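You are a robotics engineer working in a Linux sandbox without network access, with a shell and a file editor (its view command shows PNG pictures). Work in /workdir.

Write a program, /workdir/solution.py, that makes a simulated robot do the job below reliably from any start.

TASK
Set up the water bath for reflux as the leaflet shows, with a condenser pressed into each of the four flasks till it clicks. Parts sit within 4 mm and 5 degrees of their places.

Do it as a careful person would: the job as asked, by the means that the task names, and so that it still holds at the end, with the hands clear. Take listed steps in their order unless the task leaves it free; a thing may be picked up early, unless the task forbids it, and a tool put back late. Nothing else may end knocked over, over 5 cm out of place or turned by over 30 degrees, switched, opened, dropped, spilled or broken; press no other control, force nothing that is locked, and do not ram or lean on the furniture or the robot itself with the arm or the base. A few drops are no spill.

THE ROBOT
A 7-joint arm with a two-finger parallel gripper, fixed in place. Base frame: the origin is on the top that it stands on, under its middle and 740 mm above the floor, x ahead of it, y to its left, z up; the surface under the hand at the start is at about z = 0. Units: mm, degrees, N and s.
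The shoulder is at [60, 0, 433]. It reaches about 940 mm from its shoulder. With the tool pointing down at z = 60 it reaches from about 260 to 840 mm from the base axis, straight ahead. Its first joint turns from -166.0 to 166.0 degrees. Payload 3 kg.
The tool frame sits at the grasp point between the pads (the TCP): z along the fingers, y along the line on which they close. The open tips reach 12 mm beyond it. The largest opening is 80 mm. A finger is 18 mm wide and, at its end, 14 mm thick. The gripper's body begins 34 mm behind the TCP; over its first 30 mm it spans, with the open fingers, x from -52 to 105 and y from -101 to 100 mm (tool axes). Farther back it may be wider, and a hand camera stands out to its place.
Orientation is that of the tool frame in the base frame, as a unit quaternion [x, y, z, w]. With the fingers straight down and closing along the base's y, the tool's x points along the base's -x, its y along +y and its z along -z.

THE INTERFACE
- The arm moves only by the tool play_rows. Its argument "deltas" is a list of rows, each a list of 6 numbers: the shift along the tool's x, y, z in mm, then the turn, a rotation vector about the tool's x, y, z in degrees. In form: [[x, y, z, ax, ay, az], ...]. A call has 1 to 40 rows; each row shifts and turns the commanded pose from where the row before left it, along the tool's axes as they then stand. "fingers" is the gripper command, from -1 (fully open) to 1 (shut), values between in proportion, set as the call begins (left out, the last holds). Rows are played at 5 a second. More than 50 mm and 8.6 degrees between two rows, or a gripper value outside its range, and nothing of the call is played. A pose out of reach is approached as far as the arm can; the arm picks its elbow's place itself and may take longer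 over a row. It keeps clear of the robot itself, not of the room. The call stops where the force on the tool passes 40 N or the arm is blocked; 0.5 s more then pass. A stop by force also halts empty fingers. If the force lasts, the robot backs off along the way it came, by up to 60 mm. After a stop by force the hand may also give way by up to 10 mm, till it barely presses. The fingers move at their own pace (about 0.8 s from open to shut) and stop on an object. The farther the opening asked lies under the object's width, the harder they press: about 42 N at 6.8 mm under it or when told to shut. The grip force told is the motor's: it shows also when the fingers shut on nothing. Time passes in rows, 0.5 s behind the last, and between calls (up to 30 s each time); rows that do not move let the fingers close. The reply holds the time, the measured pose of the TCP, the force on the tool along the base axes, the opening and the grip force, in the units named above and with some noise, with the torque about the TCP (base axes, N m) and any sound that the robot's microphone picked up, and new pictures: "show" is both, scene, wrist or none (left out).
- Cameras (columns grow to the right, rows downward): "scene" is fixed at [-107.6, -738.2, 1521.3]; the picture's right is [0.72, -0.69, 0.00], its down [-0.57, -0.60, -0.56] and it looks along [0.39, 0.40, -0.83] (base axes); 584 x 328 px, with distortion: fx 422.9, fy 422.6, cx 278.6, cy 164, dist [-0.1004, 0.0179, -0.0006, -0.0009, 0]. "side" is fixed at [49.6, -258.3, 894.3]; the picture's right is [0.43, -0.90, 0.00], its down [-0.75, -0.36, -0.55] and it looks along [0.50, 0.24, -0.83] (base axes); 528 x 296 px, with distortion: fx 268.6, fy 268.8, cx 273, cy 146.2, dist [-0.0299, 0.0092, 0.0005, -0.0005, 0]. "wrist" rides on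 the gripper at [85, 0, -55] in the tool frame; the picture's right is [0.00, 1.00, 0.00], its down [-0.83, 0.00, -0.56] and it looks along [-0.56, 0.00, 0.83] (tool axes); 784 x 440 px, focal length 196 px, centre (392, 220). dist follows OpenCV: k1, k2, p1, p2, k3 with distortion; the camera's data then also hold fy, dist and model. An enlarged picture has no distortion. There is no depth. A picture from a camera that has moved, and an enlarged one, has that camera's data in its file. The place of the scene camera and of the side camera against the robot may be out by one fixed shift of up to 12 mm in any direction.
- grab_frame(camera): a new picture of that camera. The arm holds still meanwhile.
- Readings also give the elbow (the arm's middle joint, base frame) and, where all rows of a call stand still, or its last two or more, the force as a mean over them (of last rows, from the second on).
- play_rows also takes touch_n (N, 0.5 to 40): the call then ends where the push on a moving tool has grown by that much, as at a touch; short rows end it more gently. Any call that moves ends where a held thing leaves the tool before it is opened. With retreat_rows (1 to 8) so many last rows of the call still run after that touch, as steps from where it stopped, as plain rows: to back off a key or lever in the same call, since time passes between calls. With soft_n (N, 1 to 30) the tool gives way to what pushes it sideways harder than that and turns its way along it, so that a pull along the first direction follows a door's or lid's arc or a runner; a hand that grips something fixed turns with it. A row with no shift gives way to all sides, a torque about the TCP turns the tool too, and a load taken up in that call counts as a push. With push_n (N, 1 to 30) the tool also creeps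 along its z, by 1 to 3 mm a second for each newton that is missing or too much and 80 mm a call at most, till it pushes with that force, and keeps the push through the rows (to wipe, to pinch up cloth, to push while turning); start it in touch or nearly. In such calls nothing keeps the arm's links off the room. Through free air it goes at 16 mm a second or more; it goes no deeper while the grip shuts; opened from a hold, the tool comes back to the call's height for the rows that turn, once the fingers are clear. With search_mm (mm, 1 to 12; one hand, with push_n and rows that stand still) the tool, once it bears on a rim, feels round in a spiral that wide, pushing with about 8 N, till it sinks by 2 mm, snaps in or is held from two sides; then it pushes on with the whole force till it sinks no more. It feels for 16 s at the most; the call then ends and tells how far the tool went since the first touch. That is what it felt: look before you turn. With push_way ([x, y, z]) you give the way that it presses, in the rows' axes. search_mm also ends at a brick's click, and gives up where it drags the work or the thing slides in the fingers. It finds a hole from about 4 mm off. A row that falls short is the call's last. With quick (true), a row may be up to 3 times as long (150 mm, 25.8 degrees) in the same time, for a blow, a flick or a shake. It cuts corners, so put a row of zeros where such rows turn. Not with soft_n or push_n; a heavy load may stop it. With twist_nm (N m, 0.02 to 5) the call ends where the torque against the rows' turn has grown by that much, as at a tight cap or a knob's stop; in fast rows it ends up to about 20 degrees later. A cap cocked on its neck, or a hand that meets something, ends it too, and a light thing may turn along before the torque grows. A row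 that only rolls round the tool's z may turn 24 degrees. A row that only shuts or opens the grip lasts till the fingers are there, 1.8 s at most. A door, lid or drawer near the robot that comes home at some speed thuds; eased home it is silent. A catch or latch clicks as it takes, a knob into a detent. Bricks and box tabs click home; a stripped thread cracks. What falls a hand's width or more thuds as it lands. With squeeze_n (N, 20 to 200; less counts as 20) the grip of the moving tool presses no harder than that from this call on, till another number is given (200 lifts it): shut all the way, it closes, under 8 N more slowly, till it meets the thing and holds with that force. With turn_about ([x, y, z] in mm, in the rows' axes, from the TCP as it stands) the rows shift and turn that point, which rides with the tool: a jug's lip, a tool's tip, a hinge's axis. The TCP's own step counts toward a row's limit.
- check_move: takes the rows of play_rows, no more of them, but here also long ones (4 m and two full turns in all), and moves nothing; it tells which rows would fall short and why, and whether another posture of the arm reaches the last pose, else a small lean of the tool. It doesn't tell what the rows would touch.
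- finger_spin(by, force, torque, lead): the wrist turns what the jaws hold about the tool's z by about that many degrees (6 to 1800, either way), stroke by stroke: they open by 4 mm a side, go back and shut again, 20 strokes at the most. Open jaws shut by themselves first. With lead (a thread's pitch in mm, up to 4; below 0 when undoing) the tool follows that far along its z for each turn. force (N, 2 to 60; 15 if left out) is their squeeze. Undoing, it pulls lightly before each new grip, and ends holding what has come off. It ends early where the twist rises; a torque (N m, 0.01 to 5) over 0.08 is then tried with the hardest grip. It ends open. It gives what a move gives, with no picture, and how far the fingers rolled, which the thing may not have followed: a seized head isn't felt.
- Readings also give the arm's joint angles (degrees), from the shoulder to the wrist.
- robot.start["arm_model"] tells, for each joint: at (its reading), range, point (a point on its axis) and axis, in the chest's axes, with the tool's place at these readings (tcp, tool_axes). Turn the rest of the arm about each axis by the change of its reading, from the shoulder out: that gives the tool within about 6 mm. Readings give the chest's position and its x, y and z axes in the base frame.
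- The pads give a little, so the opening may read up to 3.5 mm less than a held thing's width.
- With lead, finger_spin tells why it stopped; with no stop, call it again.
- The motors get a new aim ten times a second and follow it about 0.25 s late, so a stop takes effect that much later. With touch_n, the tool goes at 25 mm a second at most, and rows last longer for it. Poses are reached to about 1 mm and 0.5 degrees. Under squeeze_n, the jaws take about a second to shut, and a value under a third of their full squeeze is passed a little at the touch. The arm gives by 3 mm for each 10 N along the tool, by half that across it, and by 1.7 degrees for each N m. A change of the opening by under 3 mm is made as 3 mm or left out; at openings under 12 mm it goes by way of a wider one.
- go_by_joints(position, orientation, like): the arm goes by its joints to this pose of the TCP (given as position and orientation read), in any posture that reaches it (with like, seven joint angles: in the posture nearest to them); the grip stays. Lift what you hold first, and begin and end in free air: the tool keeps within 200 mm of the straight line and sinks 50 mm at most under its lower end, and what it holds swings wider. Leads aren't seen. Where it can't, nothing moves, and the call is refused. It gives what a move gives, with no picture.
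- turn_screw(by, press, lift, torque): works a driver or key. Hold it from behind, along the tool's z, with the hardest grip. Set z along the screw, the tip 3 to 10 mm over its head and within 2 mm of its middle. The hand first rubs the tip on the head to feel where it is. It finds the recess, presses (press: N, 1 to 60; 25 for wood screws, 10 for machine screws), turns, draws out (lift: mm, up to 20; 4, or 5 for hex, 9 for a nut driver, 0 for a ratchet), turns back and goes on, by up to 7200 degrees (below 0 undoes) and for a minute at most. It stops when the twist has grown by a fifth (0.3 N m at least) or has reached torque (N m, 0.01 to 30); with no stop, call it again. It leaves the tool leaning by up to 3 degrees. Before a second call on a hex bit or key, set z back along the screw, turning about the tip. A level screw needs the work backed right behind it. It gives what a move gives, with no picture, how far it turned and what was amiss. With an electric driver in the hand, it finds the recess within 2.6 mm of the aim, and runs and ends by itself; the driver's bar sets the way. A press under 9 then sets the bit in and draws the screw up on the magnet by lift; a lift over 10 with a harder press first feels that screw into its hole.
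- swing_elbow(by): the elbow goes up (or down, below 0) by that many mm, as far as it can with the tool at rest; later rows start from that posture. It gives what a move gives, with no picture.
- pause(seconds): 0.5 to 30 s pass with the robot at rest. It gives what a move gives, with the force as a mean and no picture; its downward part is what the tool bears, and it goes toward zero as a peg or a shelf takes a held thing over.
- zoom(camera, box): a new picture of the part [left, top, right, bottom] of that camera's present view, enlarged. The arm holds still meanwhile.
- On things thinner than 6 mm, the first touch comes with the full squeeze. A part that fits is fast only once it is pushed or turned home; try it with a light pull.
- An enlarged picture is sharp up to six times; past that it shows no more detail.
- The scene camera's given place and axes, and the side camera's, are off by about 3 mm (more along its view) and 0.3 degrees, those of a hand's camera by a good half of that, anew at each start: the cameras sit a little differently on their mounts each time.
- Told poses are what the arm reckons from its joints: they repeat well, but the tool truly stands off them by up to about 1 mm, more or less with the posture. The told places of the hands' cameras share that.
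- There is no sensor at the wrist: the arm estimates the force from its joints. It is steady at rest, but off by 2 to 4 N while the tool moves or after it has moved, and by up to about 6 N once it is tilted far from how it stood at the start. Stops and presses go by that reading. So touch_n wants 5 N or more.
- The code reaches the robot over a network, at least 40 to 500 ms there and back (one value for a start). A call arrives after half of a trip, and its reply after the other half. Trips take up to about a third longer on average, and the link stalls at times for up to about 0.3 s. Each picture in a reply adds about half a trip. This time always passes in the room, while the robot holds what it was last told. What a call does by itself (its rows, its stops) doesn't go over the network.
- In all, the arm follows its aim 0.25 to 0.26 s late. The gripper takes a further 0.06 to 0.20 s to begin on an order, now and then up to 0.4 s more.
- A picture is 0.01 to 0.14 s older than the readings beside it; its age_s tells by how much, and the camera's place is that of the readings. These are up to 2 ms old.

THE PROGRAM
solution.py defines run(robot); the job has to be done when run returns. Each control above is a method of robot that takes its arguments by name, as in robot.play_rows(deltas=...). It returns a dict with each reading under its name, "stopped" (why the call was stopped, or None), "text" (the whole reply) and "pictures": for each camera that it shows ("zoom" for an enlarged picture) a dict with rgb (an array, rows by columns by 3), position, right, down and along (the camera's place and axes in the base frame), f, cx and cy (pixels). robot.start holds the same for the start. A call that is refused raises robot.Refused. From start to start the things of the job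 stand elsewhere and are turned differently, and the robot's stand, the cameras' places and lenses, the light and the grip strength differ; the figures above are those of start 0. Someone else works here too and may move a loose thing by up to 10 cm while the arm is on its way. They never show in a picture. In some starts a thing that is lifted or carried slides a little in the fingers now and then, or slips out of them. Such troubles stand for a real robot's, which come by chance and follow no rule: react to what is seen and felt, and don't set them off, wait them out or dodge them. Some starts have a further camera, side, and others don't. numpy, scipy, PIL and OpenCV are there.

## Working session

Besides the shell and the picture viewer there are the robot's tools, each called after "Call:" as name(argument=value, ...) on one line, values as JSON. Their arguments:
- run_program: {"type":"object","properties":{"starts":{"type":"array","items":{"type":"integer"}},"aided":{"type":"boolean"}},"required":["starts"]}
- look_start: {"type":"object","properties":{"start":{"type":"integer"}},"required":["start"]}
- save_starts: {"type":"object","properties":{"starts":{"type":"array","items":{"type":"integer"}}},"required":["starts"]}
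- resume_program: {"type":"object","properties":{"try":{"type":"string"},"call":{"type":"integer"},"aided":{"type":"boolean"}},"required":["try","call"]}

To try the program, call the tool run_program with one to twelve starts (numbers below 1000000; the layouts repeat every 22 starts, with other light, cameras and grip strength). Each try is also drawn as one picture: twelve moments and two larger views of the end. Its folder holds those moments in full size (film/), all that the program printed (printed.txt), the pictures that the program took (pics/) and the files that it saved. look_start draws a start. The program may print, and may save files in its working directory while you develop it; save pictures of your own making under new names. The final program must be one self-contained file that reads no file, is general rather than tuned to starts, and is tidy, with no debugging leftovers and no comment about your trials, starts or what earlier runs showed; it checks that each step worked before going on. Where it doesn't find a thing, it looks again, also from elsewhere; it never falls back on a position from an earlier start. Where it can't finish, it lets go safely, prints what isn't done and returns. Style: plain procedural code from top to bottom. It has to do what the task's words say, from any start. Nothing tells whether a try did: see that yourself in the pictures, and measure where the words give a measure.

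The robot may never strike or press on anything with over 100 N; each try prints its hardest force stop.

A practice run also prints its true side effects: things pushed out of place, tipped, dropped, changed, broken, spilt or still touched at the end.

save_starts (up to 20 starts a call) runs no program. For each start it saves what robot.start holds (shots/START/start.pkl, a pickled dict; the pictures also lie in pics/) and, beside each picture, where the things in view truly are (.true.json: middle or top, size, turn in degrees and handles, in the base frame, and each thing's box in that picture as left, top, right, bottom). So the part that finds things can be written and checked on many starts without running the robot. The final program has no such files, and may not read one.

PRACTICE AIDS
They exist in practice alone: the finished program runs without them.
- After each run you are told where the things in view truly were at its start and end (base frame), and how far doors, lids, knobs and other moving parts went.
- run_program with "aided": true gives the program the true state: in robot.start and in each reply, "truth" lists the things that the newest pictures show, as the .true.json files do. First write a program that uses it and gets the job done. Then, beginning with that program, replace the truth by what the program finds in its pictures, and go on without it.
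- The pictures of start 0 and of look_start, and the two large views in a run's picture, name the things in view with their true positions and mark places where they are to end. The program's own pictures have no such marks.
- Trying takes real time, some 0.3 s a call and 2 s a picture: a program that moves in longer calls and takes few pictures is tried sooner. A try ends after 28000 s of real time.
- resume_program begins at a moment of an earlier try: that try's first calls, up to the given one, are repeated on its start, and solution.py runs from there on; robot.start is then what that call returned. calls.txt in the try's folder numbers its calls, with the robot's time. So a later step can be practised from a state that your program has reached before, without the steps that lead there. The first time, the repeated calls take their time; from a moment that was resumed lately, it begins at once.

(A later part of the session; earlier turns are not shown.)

```bash
cd /workdir; ls; ls dev runs; wc -l dev/p*.py
```

```text
__pycache__
dev
pics
runs
shots
solution.py
start0
summary.txt
v
dev:
build.sh
c1.py
c2.py
c3.py
c4.py
e1.py
e2.py
e3.py
e4.py
e5.py
lib0.py
log.py
m1.py
m2.py
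m3.py
m4.py
m5.py
m6.py
mont.py
p1_base.py
p2_vision.py
p3_arm.py
p3b_plan.py
p4_move.py
p5_stock.py
p6_job.py
q1.py
q2.py
rect.py
show.py
state.py
t1.py
vt.py

runs:
003_start0
004_start0
005_start10
006_start27
007_start10
008_start10
009_start1
009_start11
009_start13
009_start17
009_start4
009_start5
010_start5
011_start5
012_start5
013_start5
014_start22
014_start23
014_start32
014_start33
014_start35
014_start40
  100 dev/p1_base.py
  345 dev/p2_vision.py
  180 dev/p3_arm.py
  157 dev/p3b_plan.py
  116 dev/p4_move.py
  107 dev/p5_stock.py
  169 dev/p6_job.py
 1174 total
```

```bash
cd /workdir; cat dev/p1_base.py dev/p2_vision.py
```

```text
"""Sets up the water bath for reflux in the leaflet's order: rack, four flasks, cover,
thermometer and four rings, four condensers.

Units are mm, degrees and N. Frames are 4 x 4 matrices. The frame of a part lies under its
middle. A pose of the hand is (x, y, z, yaw, tilt), and its jaws always close level.
"""
import cv2
import numpy as np
from scipy.spatial.transform import Rotation

# ---------------------------------------------------------------- the parts

RIM = 104.0                                  # height of the bath's rim
FLOOR = 26.0                                 # height of the bath's floor
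BATH_OUT = (111.3, 103.4)                    # half sizes of the rim
BATH_IN = (98.2, 90.2)
SEATS = [(44.0, 44.0), (-44.0, 44.0), (44.0, -44.0), (-44.0, -44.0)]
PORT = (0.0, 76.0)                           # the thermometer's hole in the cover
# What the holder holds: the kind, its place along the holder and the height of its foot.
SLOTS = [("condenser", x, 36.0) for x in (-105.0, -55.0, -5.0, 45.0)] + [("thermometer", 100.0, 10.0)]

# Solids: (x, y, half length or radius, half width or None for a cylinder, foot, top).
SOLIDS = {
    "bath": [(104.5, 0, 6.5, 103, 0, RIM), (-104.5, 0, 6.5, 103, 0, RIM),
             (0, 96.5, 111, 6.5, 0, RIM), (0, -96.5, 111, 6.5, 0, RIM)],
    "leaflet": [(0, 335 + 8 * k, 330, 100 - 8 * k, 0, 33 * k + 33) for k in range(8)],
    "rack": [(0, 0, 96, 88, 0, 12), (0, 0, 8, None, 12, 72)],
    "cover": [(0, 0, 107, 99, 0, 9), (0, 0, 10, None, 9, 36)],
    "flask": [(0, 0, 32, None, 0, 28), (0, 0, 27, None, 28, 50), (0, 0, 21, None, 50, 70),
              (0, 0, 15.5, None, 70, 110)],
    "ring": [(0, 0, 39, None, 0, 8), (0, 0, 22, None, 8, 23)],
    "holder": [(0, 0, 130, 40, 0, 62)],
    "condenser": [(0, 0, 11, None, 0, 26), (0, 0, 15, None, 26, 38), (0, 0, 12, None, 38, 142),
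                  (0, 0, 10, None, 142, 176)],
    "thermometer": [(0, 0, 9, None, 52, 72), (0, 0, 4.5, None, 0, 181)],
}

# ---------------------------------------------------------------- frames

UPRIGHT = np.diag([-1.0, 1.0, -1.0])


def turn(axis, degrees):
    """The rotation matrices about x (0), y (1) or z (2) for one angle or an array of them."""
    a = np.radians(np.asarray(degrees, float))
    i, j = (axis + 1) % 3, (axis + 2) % 3
    out = np.zeros(a.shape + (3, 3))
    out[..., axis, axis] = 1
    out[..., i, i] = out[..., j, j] = np.cos(a)
    out[..., j, i] = np.sin(a)
    out[..., i, j] = -np.sin(a)
    return out


def frame(position, rotation=np.eye(3)):
    position = np.asarray(position, float)
    out = np.zeros(position.shape[:-1] + (4, 4))
    out[..., :3, :3] = rotation
    out[..., :3, 3] = position
    out[..., 3, 3] = 1
    return out


def level_frame(x, y, z, yaw=0.0):
    return frame([x, y, z], turn(2, yaw))


def nudge(six):
    """A small shift (mm) and turn (degrees) as a frame."""
    return frame(six[:3], Rotation.from_rotvec(six[3:], degrees=True).as_matrix())


def carry_points(frames, points):
    return np.asarray(points, float) @ np.swapaxes(frames[..., :3, :3], -1, -2) + frames[..., None, :3, 3]


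def yaw_of(f):
    return np.degrees(np.arctan2(f[1, 0], f[0, 0]))


def lean_of(f):
    return np.degrees(np.arccos(min(1.0, abs(f[2, 2]))))


def wrap(degrees, period=360.0):
    return (degrees + period / 2) % period - period / 2


def heading(degrees):
    a = np.radians(degrees)
    return np.stack([np.cos(a), np.sin(a), 0 * a], -1)


def tool_frame(pose):
    """With no tilt the fingers point down and the camera looks towards `yaw`; a tilt above
    zero swings the fingers that way too."""
    pose = np.asarray(pose, float)
    return frame(pose[..., :3], turn(2, pose[..., 3]) @ turn(1, -pose[..., 4]) @ UPRIGHT)


# ---------------------------------------------------------------- pictures

GREY, WARM, RED = 0, 1, 2                    # brightness, amber against blue, red against green
CAMERA_IN_TOOL = frame([85, 0, -55], np.array([[0, 1, 0], [-0.8269, 0, -0.5624], [-0.5624, 0, 0.8269]]).T)


def white_of(rgb):
    """The colour that white has in a camera, from a wide picture of the room."""
    pixels = rgb[::3, ::3].reshape(-1, 3).astype(float)
    pixels = pixels[(pixels.min(1) > 25) & (pixels.max(1) < 250)]
    grey = pixels.mean(1, keepdims=True)
    return np.median(pixels / grey, 0) * np.percentile(grey, 95)


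def develop(raw, white, mount=np.eye(4), bloom=0.7):
    """A picture with its colours split into channels and its camera as a frame."""
    r, g, b = (raw["rgb"] / white).astype(np.float32).transpose(2, 0, 1)
    axes = Rotation.from_matrix(np.array([raw["right"], raw["down"], raw["along"]]).T).as_matrix()
    told = frame(raw["position"], axes)
    return {"layers": cv2.merge([(r + g + b) / 3, (r + g) / 2 - b, r - g]), "told": told, "camera": told @ mount,
            "f": raw["f"], "fy": raw.get("fy", raw["f"]), "centre": np.array([raw["cx"], raw["cy"]]) - 0.5,
            "dist": raw.get("dist"), "bloom": bloom, "solids": [], "hidden": np.zeros(r.shape, np.uint8)}


def project(picture, points):
    """The pixels of points given in the base frame, and their depths."""
    local = (points - picture["camera"][:3, 3]) @ picture["camera"][:3, :3]
    depth = np.maximum(local[:, 2], 1e-3)
    u, v = local[:, 0] / depth, local[:, 1] / depth
    if picture["dist"] is not None:
        k1, k2, p1, p2, k3 = picture["dist"]
        r2 = np.minimum(u * u + v * v, 3.0)
        gain = 1 + r2 * (k1 + r2 * (k2 + r2 * k3))
        u, v = u * gain + 2 * p1 * u * v + p2 * (r2 + 2 * u * u), v * gain + p1 * (r2 + 2 * v * v) + 2 * p2 * u * v
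    return np.c_[picture["f"] * u, picture["fy"] * v] + picture["centre"], depth


def in_view(picture, pixels, border=3):
    h, w = picture["hidden"].shape
    inside = (pixels >= border).all(1) & (pixels[:, 0] < w - border) & (pixels[:, 1] < h - border)
    whole = np.where(inside[:, None], pixels, 0).astype(int)
    return inside & (picture["hidden"][whole[:, 1], whole[:, 0]] == 0)


def in_sight(picture, points):
    """Which points none of the picture's solids hide."""
    rays = picture["camera"][:3, 3] - points
    length = np.linalg.norm(rays, axis=1)[:, None]
    steps = np.minimum(np.geomspace(4, 300, 50) / length, 1)
    return clearance(points[:, None] + steps[..., None] * rays[:, None], picture["solids"], enough=1.0) > -0.5


def sample(picture, pixels):
    """The three channels at a two-dimensional array of pixels."""
    pixels = np.clip(pixels, -10, 4000).astype(np.float32)
    return cv2.remap(picture["layers"], pixels[..., 0], pixels[..., 1], cv2.INTER_LINEAR,
                     borderMode=cv2.BORDER_REPLICATE)


def box_corners(x0, x1, y0, y1, z0, z1):
    return np.array([(x, y, z) for x in (x0, x1) for y in (y0, y1) for z in (z0, z1)], float)


def hide_hand(picture, gap):
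    """Marks what the hand's own body and fingers cover in a picture of the wrist camera."""
    tool = picture["camera"] @ np.linalg.inv(CAMERA_IN_TOOL)
    blocks = [box_corners(-22, 22, -110, 110, -60, -33)]
    for side in (-1, 1):
        a = gap / 2 - 1.5
        blocks.append(box_corners(-10, 10, side * a, side * (a + 18), -9, 14))
        blocks.append(np.r_[box_corners(-11, 11, side * (a + 5), side * (a + 20), -9, -8),
                            box_corners(-12, 12, side * a, side * (a + 30), -40, -24)])
    for corners in blocks:
        pixels = project(picture, carry_points(tool, corners))[0]
        cv2.fillConvexPoly(picture["hidden"], cv2.convexHull(np.clip(pixels, -2e4, 2e4).astype(np.int32)), 1)


# ---------------------------------------------------------------- outlines of the parts
# An outline is a table with one row for each point of an edge: the point (3), the way the edge
# runs (3), the way across it (3), the channel that shows it, and whether that channel falls (1)
# or rises (-1) across it, or may do either (0).

def edge_rows(points, along, across, channel, sense):
    n = len(points)
    return np.c_[points, np.broadcast_to(along, (n, 3)), np.broadcast_to(across, (n, 3)),
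                 np.full(n, channel), np.full(n, sense)]


def circle(eye, x, y, z, radius, channel, sense, part="all", count=40):
    """A level circle: all of it, or the part of it that is near to the eye or far from it."""
    out = heading(np.arange(count) * 360.0 / count)
    points = np.array([x, y, z]) + radius * out
    faces = ((eye - points) * out).sum(1) > 0
    keep = {"all": faces | ~faces, "near": faces, "far": ~faces}[part]
    return edge_rows(points, np.cross([0, 0, 1], out), out, channel, sense)[keep]


def line(start, end, across, channel, sense, count=20):
    start, end = np.array(start, float), np.array(end, float)
    return edge_rows(np.linspace(start, end, count), (end - start) / np.linalg.norm(end - start), across, channel, sense)


def rectangle(half, z, channel, sense, corner=8, count=20):
    x, y = half
    rows = []
    for s in (-1, 1):
        rows.append(line((s * x, corner - y, z), (s * x, y - corner, z), (s, 0, 0), channel, sense, count))
        rows.append(line((corner - x, s * y, z), (x - corner, s * y, z), (0, s, 0), channel, sense, count))
    return np.vstack(rows)


def flanks(eye, low, high, channel, sense, count=10):
    """The two sides of a cone or tube between two (radius, height) pairs, as the eye sees them."""
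    slope = (high[0] - low[0]) / (high[1] - low[1])
    cosine = (low[0] + slope * (eye[2] - low[1])) / max(np.hypot(eye[0], eye[1]), 1e-6)
    rows = [np.zeros((0, 11))]
    if abs(cosine) < 0.9:
        for s in (-1, 1):
            out = heading(np.degrees(np.arctan2(eye[1], eye[0]) + s * np.arccos(cosine)))
            rows.append(line(low[0] * out + [0, 0, low[1]], high[0] * out + [0, 0, high[1]], out, channel, sense, count))
    return np.vstack(rows)


def collar(eye, radius, foot, top, channel, sense):
    """The outline of a short solid cylinder seen from above."""
    return [circle(eye, 0, 0, top, radius, channel, sense, "far"), circle(eye, 0, 0, foot, radius, channel, sense, "near"),
            flanks(eye, (radius, foot), (radius, top), channel, sense, 4)]


def outline(kind, eye):
    """The edges that a part shows to an eye, both in the part's frame."""
    if kind == "bath":
        rows = [rectangle(BATH_OUT, RIM, GREY, 1), rectangle(BATH_IN, RIM, GREY, -1)]
    elif kind == "rack":
        rows = [rectangle((96, 88), 3, GREY, 1)]
        for x, y in SEATS:
            rows += [circle(eye, x, y, 12, 36.5, GREY, 1, "near", 24), circle(eye, x, y, 12, 34, GREY, -1, "far", 24)]
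    elif kind == "cover":
        rows = [rectangle((107, 99), 9, GREY, 1, 12, 12), circle(eye, *PORT, 9, 10, RED, 1, count=16)]
        rows += [circle(eye, x, y, 9, 35, GREY, -1, count=28) for x, y in SEATS]
    elif kind == "holder":
        rows = [rectangle((130, 40), 62, GREY, 1)]
    elif kind == "ring":
        rows = collar(eye, 39, 5, 8, GREY, 1)[:2] + [circle(eye, 0, 0, 23, 17, GREY, -1)]
    elif kind == "flask":
        rows = [circle(eye, 0, 0, 110, 15.5, GREY, 1, "far"), flanks(eye, (14, 86), (14, 105), GREY, 1, 6),
                circle(eye, 0, 0, 10, 31, WARM, 1, "near")]
    elif kind == "condenser":
        rows = collar(eye, 15, 26, 38, WARM, -1)
    elif kind == "thermometer":
        rows = collar(eye, 9, 52, 70, RED, 1) + [flanks(eye, (3.5, 90), (3.5, 175), WARM, 1)]
    return np.vstack(rows)


# ---------------------------------------------------------------- fitting outlines to pictures

def find_edges(picture, kind, place, span):
    """Looks across each point of an outline, `span` mm both ways, for the edge in the picture."""
    rows = outline(kind, (np.linalg.inv(place) @ picture["camera"])[:3, 3])
    pixels, depth = project(picture, carry_points(place, rows[:, :3]))
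    seen = in_view(picture, pixels) & in_sight(picture, carry_points(place, rows[:, :3]))
    if seen.sum() < 8:
        return None
    rows, pixels, size = rows[seen], pixels[seen], depth[seen] / picture["f"]
    along = project(picture, carry_points(place, rows[:, :3] + 0.2 * rows[:, 3:6]))[0] - pixels
    across = project(picture, carry_points(place, rows[:, :3] + 0.2 * rows[:, 6:9]))[0] - pixels
    along /= np.linalg.norm(along, axis=1, keepdims=True) + 1e-9
    normal = along[:, ::-1] * [1, -1]
    normal *= np.where((normal * across).sum(1) < 0, -1, 1)[:, None]
    reach = np.maximum(span / size, 2.5)
    step = np.maximum(reach / 10, 0.7)
    offsets = step[:, None] * np.arange(-13, 14)
    track = pixels[:, None] + offsets[..., None] * normal[:, None]
    each = np.arange(len(rows))
    profile = sum(sample(picture, track + s * along[:, None]) for s in (-1.5, 0, 1.5)) / 3
    profile = profile[each, :, rows[:, 9].astype(int)]
    signed = (profile[:, :-4] + profile[:, 1:-3] * 2 - profile[:, 3:-1] * 2 - profile[:, 4:]) / 3
    fall = np.where(rows[:, 10:] == 0, np.abs(signed), signed * rows[:, 10:])
    offsets = offsets[:, 3:-3]
    peaks = np.where((fall[:, 1:-1] >= fall[:, :-2]) & (fall[:, 1:-1] >= fall[:, 2:]), fall[:, 1:-1], 0)
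    best = (np.sqrt(np.maximum(peaks, 0)) * np.exp(-(offsets / reach[:, None]) ** 2)).argmax(1)
    a, b, c = fall[each, best], fall[each, best + 1], fall[each, best + 2]
    shift = offsets[each, best] + step * np.clip(0.5 * (c - a) / np.maximum(2 * b - a - c, 1e-6), -1, 1)
    return {"points": rows[:, :3], "normal": normal, "pixels": pixels + shift[:, None] * normal, "size": size,
            "weight": np.clip((peaks[each, best] - 0.015) / 0.06, 0, 1), "shown": seen.mean(),
            "step": np.clip(signed[each, best + 1] / 0.3, -1, 1) * (rows[:, 9] == GREY)}


def misses(picture, place, edges):
    """How far the edges found lie from the outline, in mm. Bright faces bloom into dark ones."""
    off = project(picture, carry_points(place, edges["points"]))[0] - edges["pixels"]
    return ((off * edges["normal"]).sum(1) + picture["bloom"] * edges["step"]) * edges["size"]


def agreement(picture, place, edges):
    return (np.abs(misses(picture, place, edges)) < np.maximum(0.8, 1.1 * edges["size"])) * edges["weight"]


def robust_fit(residuals, start, slack, weights, scale):
    """Moves the numbers `start` so that the residuals vanish. Residuals over `scale` count for
    nothing, and `slack` says how far each number may be expected to lie from zero."""
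    x = np.array(start, float)
    free = np.flatnonzero(slack)
    for _ in range(3):
        r = residuals(x)
        slopes = np.array([(residuals(x + 0.05 * np.eye(len(x))[i]) - r) / 0.05 for i in free]).T
        w = weights * np.maximum(1 - (r / scale) ** 2, 0) ** 2
        stiff = 1 / np.asarray(slack, float)[free] ** 2
        x[free] -= np.linalg.solve(slopes.T @ (slopes * w[:, None]) + np.diag(stiff), slopes.T @ (w * r) + stiff * x[free])
    return x


def fit(picture, kind, guess, slack, span=8.0, pivot=0.0):
    """Fits a part to a picture by shifts and turns about the point at height `pivot` on its axis.
    Returns its frame, the share of the edges in view that agree, and the share in view."""
    about = level_frame(0, 0, pivot)

    def placed(x):
        return guess @ about @ nudge(x) @ np.linalg.inv(about)

    x = np.zeros(6)
    for width in np.geomspace(span, 1.2, 5):
        edges = find_edges(picture, kind, placed(x), width)
        if edges is None:
            return guess, 0.0, 0.0
        x = robust_fit(lambda v: misses(picture, placed(v), edges), x, slack, edges["weight"],
                       np.maximum(1.2 * width, 2.5 * edges["size"]))
    return placed(x), agreement(picture, placed(x), edges).mean(), edges["shown"]


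def refine(picture, kind, guess, span=8.0):
    """Fits a part that stands upright at a known height."""
    return fit(picture, kind, guess, [15, 15, 0, 0, 0, 0 if kind in ROUND else 6], span)


# ---------------------------------------------------------------- searching a picture

ROUND = ("flask", "ring", "condenser", "thermometer")
# For each kind: the height of its foot where it waits, the height at which it is searched for,
# the channel, the grid's pitch, and the share of its outline that has to agree.
SEARCH = {"bath": (0, RIM, GREY, 4, 0.55), "rack": (0, 6, GREY, 4, 0.5), "cover": (0, 9, GREY, 4, 0.55),
          "holder": (0, 62, GREY, 4, 0.7), "ring": (0, 8, GREY, 3, 0.55), "flask": (0, 18, WARM, 3, 0.3),
          "condenser": (36, 68, WARM, 2, 0.4), "thermometer": (10, 72, RED, 2, 0.4)}


def pattern(kind):
    """The points of a part's pattern from above, and the ways in which its channel falls there."""
    radii = {"flask": 29, "condenser": 15, "thermometer": 9, "ring": 39}
    if kind in radii:
        out = heading(np.arange(0, 360, 7.5))[:, :2]
        return radii[kind] * out, -out if kind == "condenser" else out
    rows = outline(kind, np.array([0, 0, 1e5]))
    rows = rows[(rows[:, 9] == GREY) & ((rows[:, 2] < 10) | (kind != "rack"))]
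    return rows[:, :2], rows[:, 6:8] * rows[:, 10:]


def sweep(picture, kind, centre, half, count):
    """The likeliest frames of a kind of part within `half` mm of a point."""
    foot, height, channel, pitch, _ = SEARCH[kind]
    points, falls = pattern(kind)
    k = int(np.hypot(*points.T).max() / pitch) + 2
    ticks = np.arange(-int(half / pitch) - k, int(half / pitch) + k + 1) * pitch
    x, y = np.meshgrid(centre[0] + ticks, centre[1] + ticks)
    pixels = project(picture, np.c_[x.ravel(), y.ravel(), np.full(x.size, height)])[0]
    plan = cv2.GaussianBlur(sample(picture, pixels.reshape(x.shape + (2,)))[..., channel].copy(), (0, 0), 1.0)
    slope = -np.stack(np.gradient(plan)[::-1], -1) * in_view(picture, pixels).reshape(x.shape + (1,))
    slope = (slope / (np.linalg.norm(slope, axis=-1, keepdims=True) + 0.03)).astype(np.float32)
    yaws = [0.0] if kind in ROUND else np.arange(0, 180, 4.0)
    scores = []
    for yaw in yaws:
        spin = turn(2, yaw)[:2, :2]
        cells = np.rint(points @ spin.T / pitch).astype(int) + k
        kernel = np.zeros((2 * k + 1, 2 * k + 1, 2), np.float32)
        np.add.at(kernel, (cells[:, 1], cells[:, 0]), falls @ spin.T / len(points))
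        scores.append(cv2.matchTemplate(slope, kernel, cv2.TM_CCORR))
    best, which = np.max(scores, 0), np.argmax(scores, 0)
    found = []
    for _ in range(count):
        row, column = np.unravel_index(best.argmax(), best.shape)
        if best[row, column] < 0.15:
            break
        found.append(level_frame(x[row + k, column + k], y[row + k, column + k], foot, yaws[which[row, column]]))
        cv2.circle(best, (int(column), int(row)), int(min(k, 30 / pitch)), 0, -1)
    return found


def slot_colours(picture, holder):
    """How strongly each slot of the holder shows the colour of its part's collar."""
    colours = []
    for kind, x, _ in SLOTS:
        radius, height, channel, sense = (12, 74, WARM, -1) if kind == "condenser" else (6, 78, RED, 1)
        points = carry_points(holder, radius * heading(np.arange(0, 360, 15.0)) + [x, 0, height])
        colours.append(sense * sample(picture, project(picture, points)[0][None])[..., channel].mean())
    return np.array(colours)


def detect(picture, kind, centre, half):
    """The parts of one kind that a picture shows, as (score, frame), the surest first."""
    found = []
    for guess in sweep(picture, kind, centre, half, 8):
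        turns = {"rack": (0, 90), "bath": (0, 90), "cover": (0, 90, 180, 270)}.get(kind, (0,))
        fits = [refine(picture, kind, guess @ level_frame(0, 0, 0, yaw)) for yaw in turns]
        place, score, shown = max(fits, key=lambda f: f[1])
        if kind == "holder":
            place = max((place, place @ level_frame(0, 0, 0, 180)), key=lambda end: slot_colours(picture, end).sum())
            score *= slot_colours(picture, place).max() > 0.1
        if score > SEARCH[kind][4] and shown > 0.8:
            found.append((score, place))
    kept = []
    for score, place in sorted(found, key=lambda f: -f[0]):
        if all(np.linalg.norm(place[:2, 3] - other[:2, 3]) > 1.5 * SOLIDS[kind][0][2] for _, other in kept):
            kept.append((score, place))
    return kept


def calibrate(pictures, bath):
    """Finds how the wrist camera sits on its mount, and the bath, from pictures of its rim."""
    places = [refine(picture, "bath", bath, 10.0) for picture in pictures]
    views = [(p, find_edges(p, "bath", f[0], 2.0)) for p, f in zip(pictures, places) if f[1] > 0.4]

    def residuals(x):
        return np.concatenate([misses(dict(p, camera=p["told"] @ nudge(x[:6]), bloom=x[12]), bath @ nudge(x[6:12]), e)
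                               for p, e in views])

    x = np.zeros(13)
    weights = np.concatenate([e["weight"] for _, e in views])
    for scale in (30, 8, 3, 1.5, 0.8):
        x = robust_fit(residuals, x, [4, 4, 4, 0.6, 0.6, 0.6, 30, 30, 0, 0, 0, 10, 2], weights, scale)
    return nudge(x[:6]), x[12], bath @ nudge(x[6:12]), np.average(np.abs(residuals(x)) < 0.8, weights=weights)


def label_side(pictures, bath):
    """How much bluer the wall at the bath's -y is than the one at its +y."""
    blue = {-1: [0.0], 1: [0.0]}
    x, z = np.meshgrid(np.linspace(-80, 80, 17), np.linspace(30, 75, 7))
    for picture in pictures:
        eye = (np.linalg.inv(bath) @ picture["camera"])[:3, 3]
        side = 1 if eye[1] > 0 else -1
        pixels = project(picture, carry_points(bath, np.c_[x.ravel(), np.full(x.size, side * BATH_OUT[1]), z.ravel()]))[0]
        seen = in_view(picture, pixels)
        if abs(eye[1]) > BATH_OUT[1] + 40 and seen.sum() > 30:
            blue[side].append(-sample(picture, pixels[seen][None])[..., WARM].mean())
    return max(blue[-1]) - max(blue[1])
```

```bash
cd /workdir; cat dev/p3_arm.py dev/p3b_plan.py
```

```text
# ---------------------------------------------------------------- the arm and what is in its way

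SHOULDER = np.array([60.0, 0.0, 433.0])
LINKS = [(0, 333, 0), (0, 0, -90), (0, 316, 90), (82.5, 0, 90), (-82.5, 384, -90), (0, 0, 90), (88, 0, 90)]
JOINT_SIGN = np.array([1, 1, 1, -1, 1, -1, 1])
JOINT_ZERO = np.array([0, 0, 0, 0, 0, 180, 45])
JOINT_LOW = np.array([-160, -95, -160, 31, -158, -29, -204])
JOINT_HIGH = np.array([160, 97, 160, 171, 158, 170, 114])
# Balls round the forearm and the wrist: the link, the middle in its frame, the radius.
ARM_BALLS = np.array([
    (3, 0, 0, 30, 62), (3, -82, 90, 0, 60), (4, 0, 0, -220, 62), (4, 0, 55, -170, 46), (4, 0, 80, -110, 34),
    (4, 0, 88, -55, 36), (4, 0, 0, 0, 57), (4, 0, 40, 0, 54), (4, 0, 80, 0, 53), (5, 44, 10, 0, 52),
    (5, 88, 0, 0, 50), (5, 88, 35, 0, 50), (6, 0, 0, 75, 47), (6, 40, 40, 82, 32), (6, 58, 58, 82, 28)], float)
# The bench and the robot's stand, in the form of SOLIDS: plate, pedestal, foot, column and pole.
STAND = [(0, 0, 2000, 2000, -50, 0), (-25, 38, 177, 170, 68, 100), (0, 0, 112, None, 0, 68),
         (5, 0, 105, 98, 100, 240), (60, 0, 76, None, 100, 500), (-150, 150, 35, None, 100, 1500)]


def link_frames(joints):
    """The frames of the seven links and of the tool, for an array of postures."""
    angles = joints * JOINT_SIGN + JOINT_ZERO
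    frames = [level_frame(60, 0, 100)]
    for i, (a, d, twist) in enumerate(LINKS):
        fixed = frame([a, 0, 0], turn(0, twist)) @ level_frame(0, 0, d)
        frames.append(frames[-1] @ fixed @ frame(np.zeros((len(joints), 3)), turn(2, angles[:, i])))
    return np.stack(frames[1:] + [frames[-1] @ level_frame(0, 0, 207, 135)], 1)


def solve_joints(joints, tools, rounds):
    """Moves each posture, as little as may be, till the tool is at its frame; tells which got there."""
    joints = np.clip(joints, JOINT_LOW, JOINT_HIGH).astype(float)
    for left in range(rounds, -1, -1):
        frames = link_frames(joints)
        tool = frames[:, 7]
        twist = Rotation.from_matrix(tools[:, :3, :3] @ np.swapaxes(tool[:, :3, :3], 1, 2)).as_rotvec()
        error = np.c_[tools[:, :3, 3] - tool[:, :3, 3], 200 * twist]
        there = np.linalg.norm(error, axis=1) < 0.7
        if not left or there.all():
            return joints, there
        axes = frames[:, :7, :3, 2] * JOINT_SIGN[:, None]
        slopes = np.concatenate([np.cross(axes, tool[:, None, :3, 3] - frames[:, :7, :3, 3]), 200 * axes], -1)
        for _ in range(2):
            pull = np.linalg.solve(np.swapaxes(slopes, 1, 2) @ slopes + 40 * np.eye(6), error[..., None])
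            step = np.degrees(slopes @ pull)[..., 0]
            slopes = slopes * ~(((joints >= JOINT_HIGH) & (step > 0)) | ((joints <= JOINT_LOW) & (step < 0)))[..., None]
        step *= np.minimum(1, 20 / (np.abs(step).max(1, keepdims=True) + 1e-9))
        joints = np.clip(joints + step, JOINT_LOW, JOINT_HIGH)


def bearing(points):
    """The direction of points from the shoulder."""
    return np.degrees(np.arctan2(points[..., 1], points[..., 0] - SHOULDER[0]))


def radius_of(points):
    return np.hypot(points[..., 0] - SHOULDER[0], points[..., 1])


def yaws_at(point, step):
    """The yaws that the wrist can take at a point."""
    return bearing(np.asarray(point, float)) + np.arange(-105, 196, step)


def postures(poses, swing=0.0):
    """Postures with the elbow up, swung to one side by about `swing`; and which poses they reach."""
    seeds = np.zeros((len(poses), 7))
    far = np.clip((radius_of(poses) - 300) / 550, 0, 1)
    seeds[:, 0] = bearing(poses) - 0.6 * swing * (1 - far)
    seeds[:, 1] = 5 + 55 * far
    seeds[:, 2] = swing
    seeds[:, 3] = 145 - 75 * far
    seeds[:, 4] = -swing * far
    seeds[:, 5] = 35
    seeds[:, 6] = bearing(poses) - poses[:, 3]
    return solve_joints(seeds, tool_frame(poses), 30)


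def strain(joints):
    """A cost for postures that are twisted or near the ends of the joints."""
    room = np.minimum(joints - JOINT_LOW, JOINT_HIGH - joints)
    return (np.maximum(1 - room / [15, 12, 15, 18, 30, 15, 20], 0) ** 2).sum(1) * 14 + np.abs(joints[:, [2, 4]]).sum(1) * 0.06


def block_points(x, y, z, pitch=9.0):
    """Points on the faces of a block, given by its ranges."""
    ticks = [np.linspace(a, b, int(np.ceil(abs(b - a) / pitch)) + 1) for a, b in (x, y, z)]
    points = np.stack(np.meshgrid(*ticks), -1).reshape(-1, 3)
    return points[np.isclose(points[..., None], np.array([x, y, z], float)).any((1, 2))]


def hand_points(gap):
    """Points on the hand, in the tool's frame: body, side box, camera with its bracket, fingers."""
    body = block_points((-1, 1), (-102, 102), (-34, -100))
    body = np.vstack([body, block_points((-0.5, 0.5), (-102, 102), (-34, -34))])
    body[:, 0] *= np.interp(-body[:, 2], [34, 100], [20, 32])
    camera = carry_points(CAMERA_IN_TOOL, block_points((-14, 14), (-14, 14), (-25, 0)))
    blocks = [body, block_points((-53, -31), (-16, 16), (-43, -80)), camera, block_points((30, 75), (-7, 7), (-70, -92), 14)]
    for s in (-1, 1):
        blocks.append(block_points((-9, 9), (s * gap / 2, s * (gap / 2 + 14)), (12, -8)))
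        blocks.append(block_points((-10, 10), (s * (gap / 2 + 6), s * (gap / 2 + 26)), (-17, -34)))
    return np.vstack(blocks)


def part_points(kind):
    """Points on a part, in its own frame."""
    points = []
    for x, y, a, b, foot, top in SOLIDS[kind]:
        if b is None:
            points += [heading(np.arange(0, 360, 30.0)) * a + [x, y, z] for z in np.linspace(foot, top, int((top - foot) / 15) + 2)]
        else:
            points.append(block_points((x - a, x + a), (y - b, y + b), (foot, top), 12.0))
    return np.vstack(points)


def solids_of(things, stand=True):
    """The solids of some things, as (frame, solid)."""
    solids = [(np.eye(4), solid) for solid in STAND] if stand else []
    return solids + [(thing["place"], solid) for thing in things for solid in SOLIDS[thing["kind"]]]


def clearance(points, solids, radii=0.0, enough=40.0):
    """For each set of points or balls (sets x points x 3), its least distance to the solids."""
    flat = points.reshape(-1, 3)
    radii = np.broadcast_to(radii, points.shape[:2]).ravel()
    least = np.full(len(flat), enough)
    low = flat[:, 2] - radii
    for place, (x, y, a, b, foot, top) in solids:
        middle = place[:3, 3] + place[:3, :3] @ [x, y, (foot + top) / 2]
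        size = np.hypot(a, b or 0) + (top - foot) / 2 * abs(1 - place[2, 2] ** 2) ** 0.5 + enough + radii.max()
        near = np.flatnonzero(low < middle[2] + (top - foot) / 2 + a * abs(1 - place[2, 2] ** 2) ** 0.5 + enough)
        near = near[(np.abs(flat[near, :2] - middle[:2]) < size).all(1)]
        local = np.abs((flat[near] - middle) @ place[:3, :3])
        if b is None:
            out = np.c_[np.hypot(local[:, 0], local[:, 1]) - a, local[:, 2] - (top - foot) / 2]
        else:
            out = local - [a, b, (top - foot) / 2]
        distance = np.linalg.norm(np.maximum(out, 0), axis=1) + np.minimum(out.max(1), 0)
        least[near] = np.minimum(least[near], distance - radii[near])
    return least.reshape(points.shape[:2]).min(1)


def hand_clearance(poses, gap, solids):
    return clearance(carry_points(tool_frame(poses), hand_points(gap)), solids)


def arm_clearance(joints, solids):
    frames = link_frames(joints)[:, ARM_BALLS[:, 0].astype(int)]
    middles = (frames[..., :3, :3] @ ARM_BALLS[:, 1:4, None])[..., 0] + frames[..., :3, 3]
    return clearance(middles, solids, ARM_BALLS[:, 4])


def along(waypoints, step, turn_step):
    """Poses along straight legs between waypoints, without the first."""
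    poses = []
    for a, b in zip(waypoints, waypoints[1:]):
        a, b = np.asarray(a, float), np.asarray(b, float)
        n = int(max(np.linalg.norm(b[:3] - a[:3]) / step, np.linalg.norm(b[3:] - a[3:]) / turn_step)) + 1
        poses.append(np.linspace(a, b, n + 1)[1:])
    return np.vstack(poses)


def follow(joints, waypoints):
    """The postures that the arm takes along a way, or None where it cannot follow."""
    taken = [np.asarray(joints, float)]
    for pose in along(waypoints, 40, 12):
        solved, there = solve_joints(taken[-1][None], tool_frame(pose[None]), 8)
        if not there[0] or np.abs(solved[0] - taken[-1]).max() > 35:
            return None
        taken.append(solved[0])
    return np.array(taken)


def raised(pose, by):
    return np.asarray(pose, float) + [0, 0, by, 0, 0]


def at_height(pose, z):
    return np.r_[pose[:2], z, pose[3:]]


# ---------------------------------------------------------------- planning a part's way

HIGH = 385.0                                 # the fingers clear everything from this height on
PAD = 3.0                                    # the pads' middle lies this far beyond the tool's origin
STANDOFF = 60.0                              # a part is looked at from this far over its grip
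# For each kind: its width where it is held, the jaws' opening round it, the heights at which it
# can be held (the best first), the lift that frees it, the height over its place at which it is
# looked at in the hand, and the height at which it first meets what it fits into.
HOLD = {"rack": dict(width=16, gap=44, heights=(62, 66), free=10, hover=100, entry=78),
        "flask": dict(width=28, gap=54, heights=(93, 97), free=10, hover=95, entry=10),
        "cover": dict(width=20, gap=44, heights=(26, 30), free=10, hover=60, entry=7),
        "ring": dict(width=44, gap=62, heights=(20, 23), free=10, hover=56, entry=38),
        "thermometer": dict(width=7, gap=26, heights=(162, 169, 176), free=62, hover=70, entry=52),
        "condenser": dict(width=18, gap=38, heights=(158, 164), free=36, hover=45, entry=26)}


def grip_poses(place, grips):
    """The hand's poses on an upright part. A grip is (yaw, tilt, the height of the pads on the
    part, how far they stop short of its axis)."""
    yaws, tilts, heights, short = np.asarray(grips, float).T
    poses = np.c_[place[:3, 3] - (short * np.sign(tilts))[:, None] * heading(yaws), yaws, tilts]
    poses[:, 2] += heights
    poses[:, :3] -= PAD * tool_frame(poses)[:, :3, 2]
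    return poses


def rate(kind, place, grips, solids):
    """The costs of grips on a part at a place, endless where they cannot be had, and their postures."""
    poses, gap = grip_poses(place, grips), HOLD[kind]["gap"]
    cost, best, room = np.full(len(poses), np.inf), np.zeros((len(poses), 7)), np.full(len(poses), np.nan)
    for swing in (0, 35, -35):
        left = np.flatnonzero(~(room < -1.5))
        if not len(left):
            break
        joints, there = postures(poses[left], swing)
        left, joints = left[there], joints[there]
        new = left[np.isnan(room[left])]
        if len(new):
            own = hand_clearance(poses[new], gap, [(place, solid) for solid in SOLIDS[kind]])
            room[new] = np.where(own > 0.8, hand_clearance(poses[new], gap, solids), -np.inf)
        if len(left):
            least = np.minimum(room[left], arm_clearance(joints, solids) - 3)
            price = np.where(least >= -1.5, strain(joints) + 160 / np.maximum(least + 3, 1), np.inf)
            better = price < cost[left]
            cost[left[better]], best[left[better]] = price[better], joints[better]
    return cost, best


def room_at(poses, points, solids):
    """The clearance of points that ride with the tool, for each pose."""
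    return clearance(carry_points(tool_frame(poses), points), solids)


def passable(joints, way, points, solids, margin):
    """Whether the arm can follow a way with room to spare."""
    if room_at(along(way, 12, 5), points, solids).min() < margin:
        return False
    taken = follow(joints, way)
    return taken is not None and arm_clearance(taken, solids).min() > min(margin, arm_clearance(taken[:1], solids)[0] - 2)


def climb(pose, joints, points, solids):
    """Ever higher ways from a pose, each with its last posture: straight up, or aside where that is barred."""
    around = [np.array((x, y, 0)) for x in (-1, 0, 1) for y in (-1, 0, 1) if x or y]
    steps = around + [2 * step + (0, 0, 2) for step in around + [np.zeros(3, int)]]
    spin = turn(2, bearing(pose))
    room = min(room_at(pose[None], points, solids)[0], arm_clearance(joints[None], solids)[0])
    queue, seen, top = [(0.0, [pose], joints, np.zeros(3, int), room)], set(), -np.inf
    for _ in range(120):
        if not queue or top > 500:
            return
        queue.sort(key=lambda entry: -entry[0])
        cost, way, joints, cell, room = queue.pop()
        if way[-1][2] > top:
            top = way[-1][2]
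            yield way, joints
        new = np.array([step for step in steps if tuple(cell + step) not in seen])
        if not len(new):
            continue
        seen.update(tuple(cell + step) for step in new)
        poses = way[-1] + np.c_[10 * new @ spin.T, np.zeros((len(new), 2))]
        solved, there = solve_joints(np.tile(joints, (len(new), 1)), tool_frame(poses), 8)
        rooms = np.min([room_at(poses, points, solids), room_at((poses + way[-1]) / 2, points, solids),
                        arm_clearance(solved, solids)], 0)
        for i in np.flatnonzero(there & (rooms > min(7, room - 1.5)) & (np.abs(solved - joints).max(1) < 20)):
            straight = len(way) > 1 and np.allclose(np.cross(way[-1][:3] - way[-2][:3], poses[i, :3] - way[-1][:3]), 0)
            queue.append((cost + 0.5 * np.hypot(*new[i, :2]) - new[i, 2] + 4 / max(rooms[i], 4),
                          way[:len(way) - straight] + [poses[i]], solved[i], cell + new[i], max(room, rooms[i])))


def way_in(kind, pose, joints, solids):
    """The open hand's way from on high down to over a grip, and the posture that it starts from."""
    points, over = hand_points(HOLD[kind]["gap"]), raised(pose, STANDOFF)
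    if passable(joints, [pose, over], points, solids, min(8, room_at(pose[None], points, solids)[0] - 1.5)):
        for way, top in climb(over, follow(joints, [pose, over])[-1], points, solids):
            if way[-1][2] >= HIGH:
                return way[::-1], top
    return None, None


def way_across(kind, place, start, end, joints, solids):
    """The lowest way on which a part gets from its place to over the hand's pose `end`."""
    hold = HOLD[kind]
    points = np.vstack([hand_points(hold["width"]), carry_points(np.linalg.inv(tool_frame(start)) @ place, part_points(kind))])
    clear, over = raised(start, hold["free"]), raised(end, hold["hover"])
    taken = follow(joints, [start, clear])
    for way, top in climb(clear, taken[-1], points, solids) if taken is not None else ():
        cross = [at_height(over, max(way[-1][2], over[2])), over]
        if passable(top, way[-1:] + cross[:1], points, solids, 12) and room_at(along(cross, 12, 5), points, solids).min() > 5:
            return way + cross
    return None


def pairings(part, goal, tilt, solids):
    """The grips of one tilt that serve both at a part's place and at a goal, as (cost, grip at
    the place, grip at the goal, posture at the place)."""
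    kind, place = part["kind"], part["place"]
    heights = HOLD[kind]["heights"]
    yaws = yaws_at(place[:3, 3], 15 if tilt < 15 else 6)
    grips = np.stack(np.meshgrid(yaws, sorted({tilt, -tilt}), heights, (0, 5) if tilt > 15 else 0, indexing="ij"), -1).reshape(-1, 4)
    take, joints = rate(kind, place, grips, solids)
    take += 0.5 * tilt + 6 * np.searchsorted(heights, grips[:, 2]) + grips[:, 3]
    if kind in ROUND:
        swivel, turning = wrap(bearing(goal[:3, 3]) - bearing(place[:3, 3])), 0.03 * np.abs(yaws[:, None] - yaws)
    else:
        swivel, turning = wrap(yaw_of(goal) - yaw_of(place), 180 if kind == "rack" else 360), np.where(np.eye(len(yaws)), 0, np.inf)
    ends = grips + [swivel, 0, 0, 0]
    put = np.full(len(ends), np.inf)
    needed = np.tile(np.isfinite(take).reshape(len(yaws), -1).any(0), len(yaws))
    if needed.any():
        put[needed] = rate(kind, goal, ends[needed], solids)[0]
    total = put.reshape(1, len(yaws), -1) + turning[..., None]
    cost = take + total.min(1).ravel()
    end_yaws = (yaws + swivel)[total.argmin(1).ravel()]
    return [(cost[i], grips[i], np.r_[end_yaws[i], grips[i, 1:]], joints[i]) for i in np.flatnonzero(np.isfinite(cost))]


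def plans(things, part, goal):
    """Ways to take a part to a goal, the best first."""
    kind = part["kind"]
    solids = solids_of([thing for thing in things if thing is not part])
    options = []
    for tilt in (0, 7, 14, 19, 23, 27, 30, 33, 37, 41, 46, 51, np.inf):
        options.sort(key=lambda option: -option[0])
        for _ in range(3 if tilt < np.inf else 10):
            if not options or options[-1][0] > 0.5 * tilt + 32:
                break
            cost, grip, end_grip, joints = options.pop()
            start, end = grip_poses(part["place"], [grip])[0], grip_poses(goal, [end_grip])[0]
            down, top = way_in(kind, start, joints, solids)
            across = down and way_across(kind, part["place"], start, end, joints, solids)
            if across:
                yield {"grip": grip, "down": down, "joints": top, "across": across, "cost": cost, "start": start}
        if tilt < np.inf:
            options += pairings(part, goal, tilt, solids)
```

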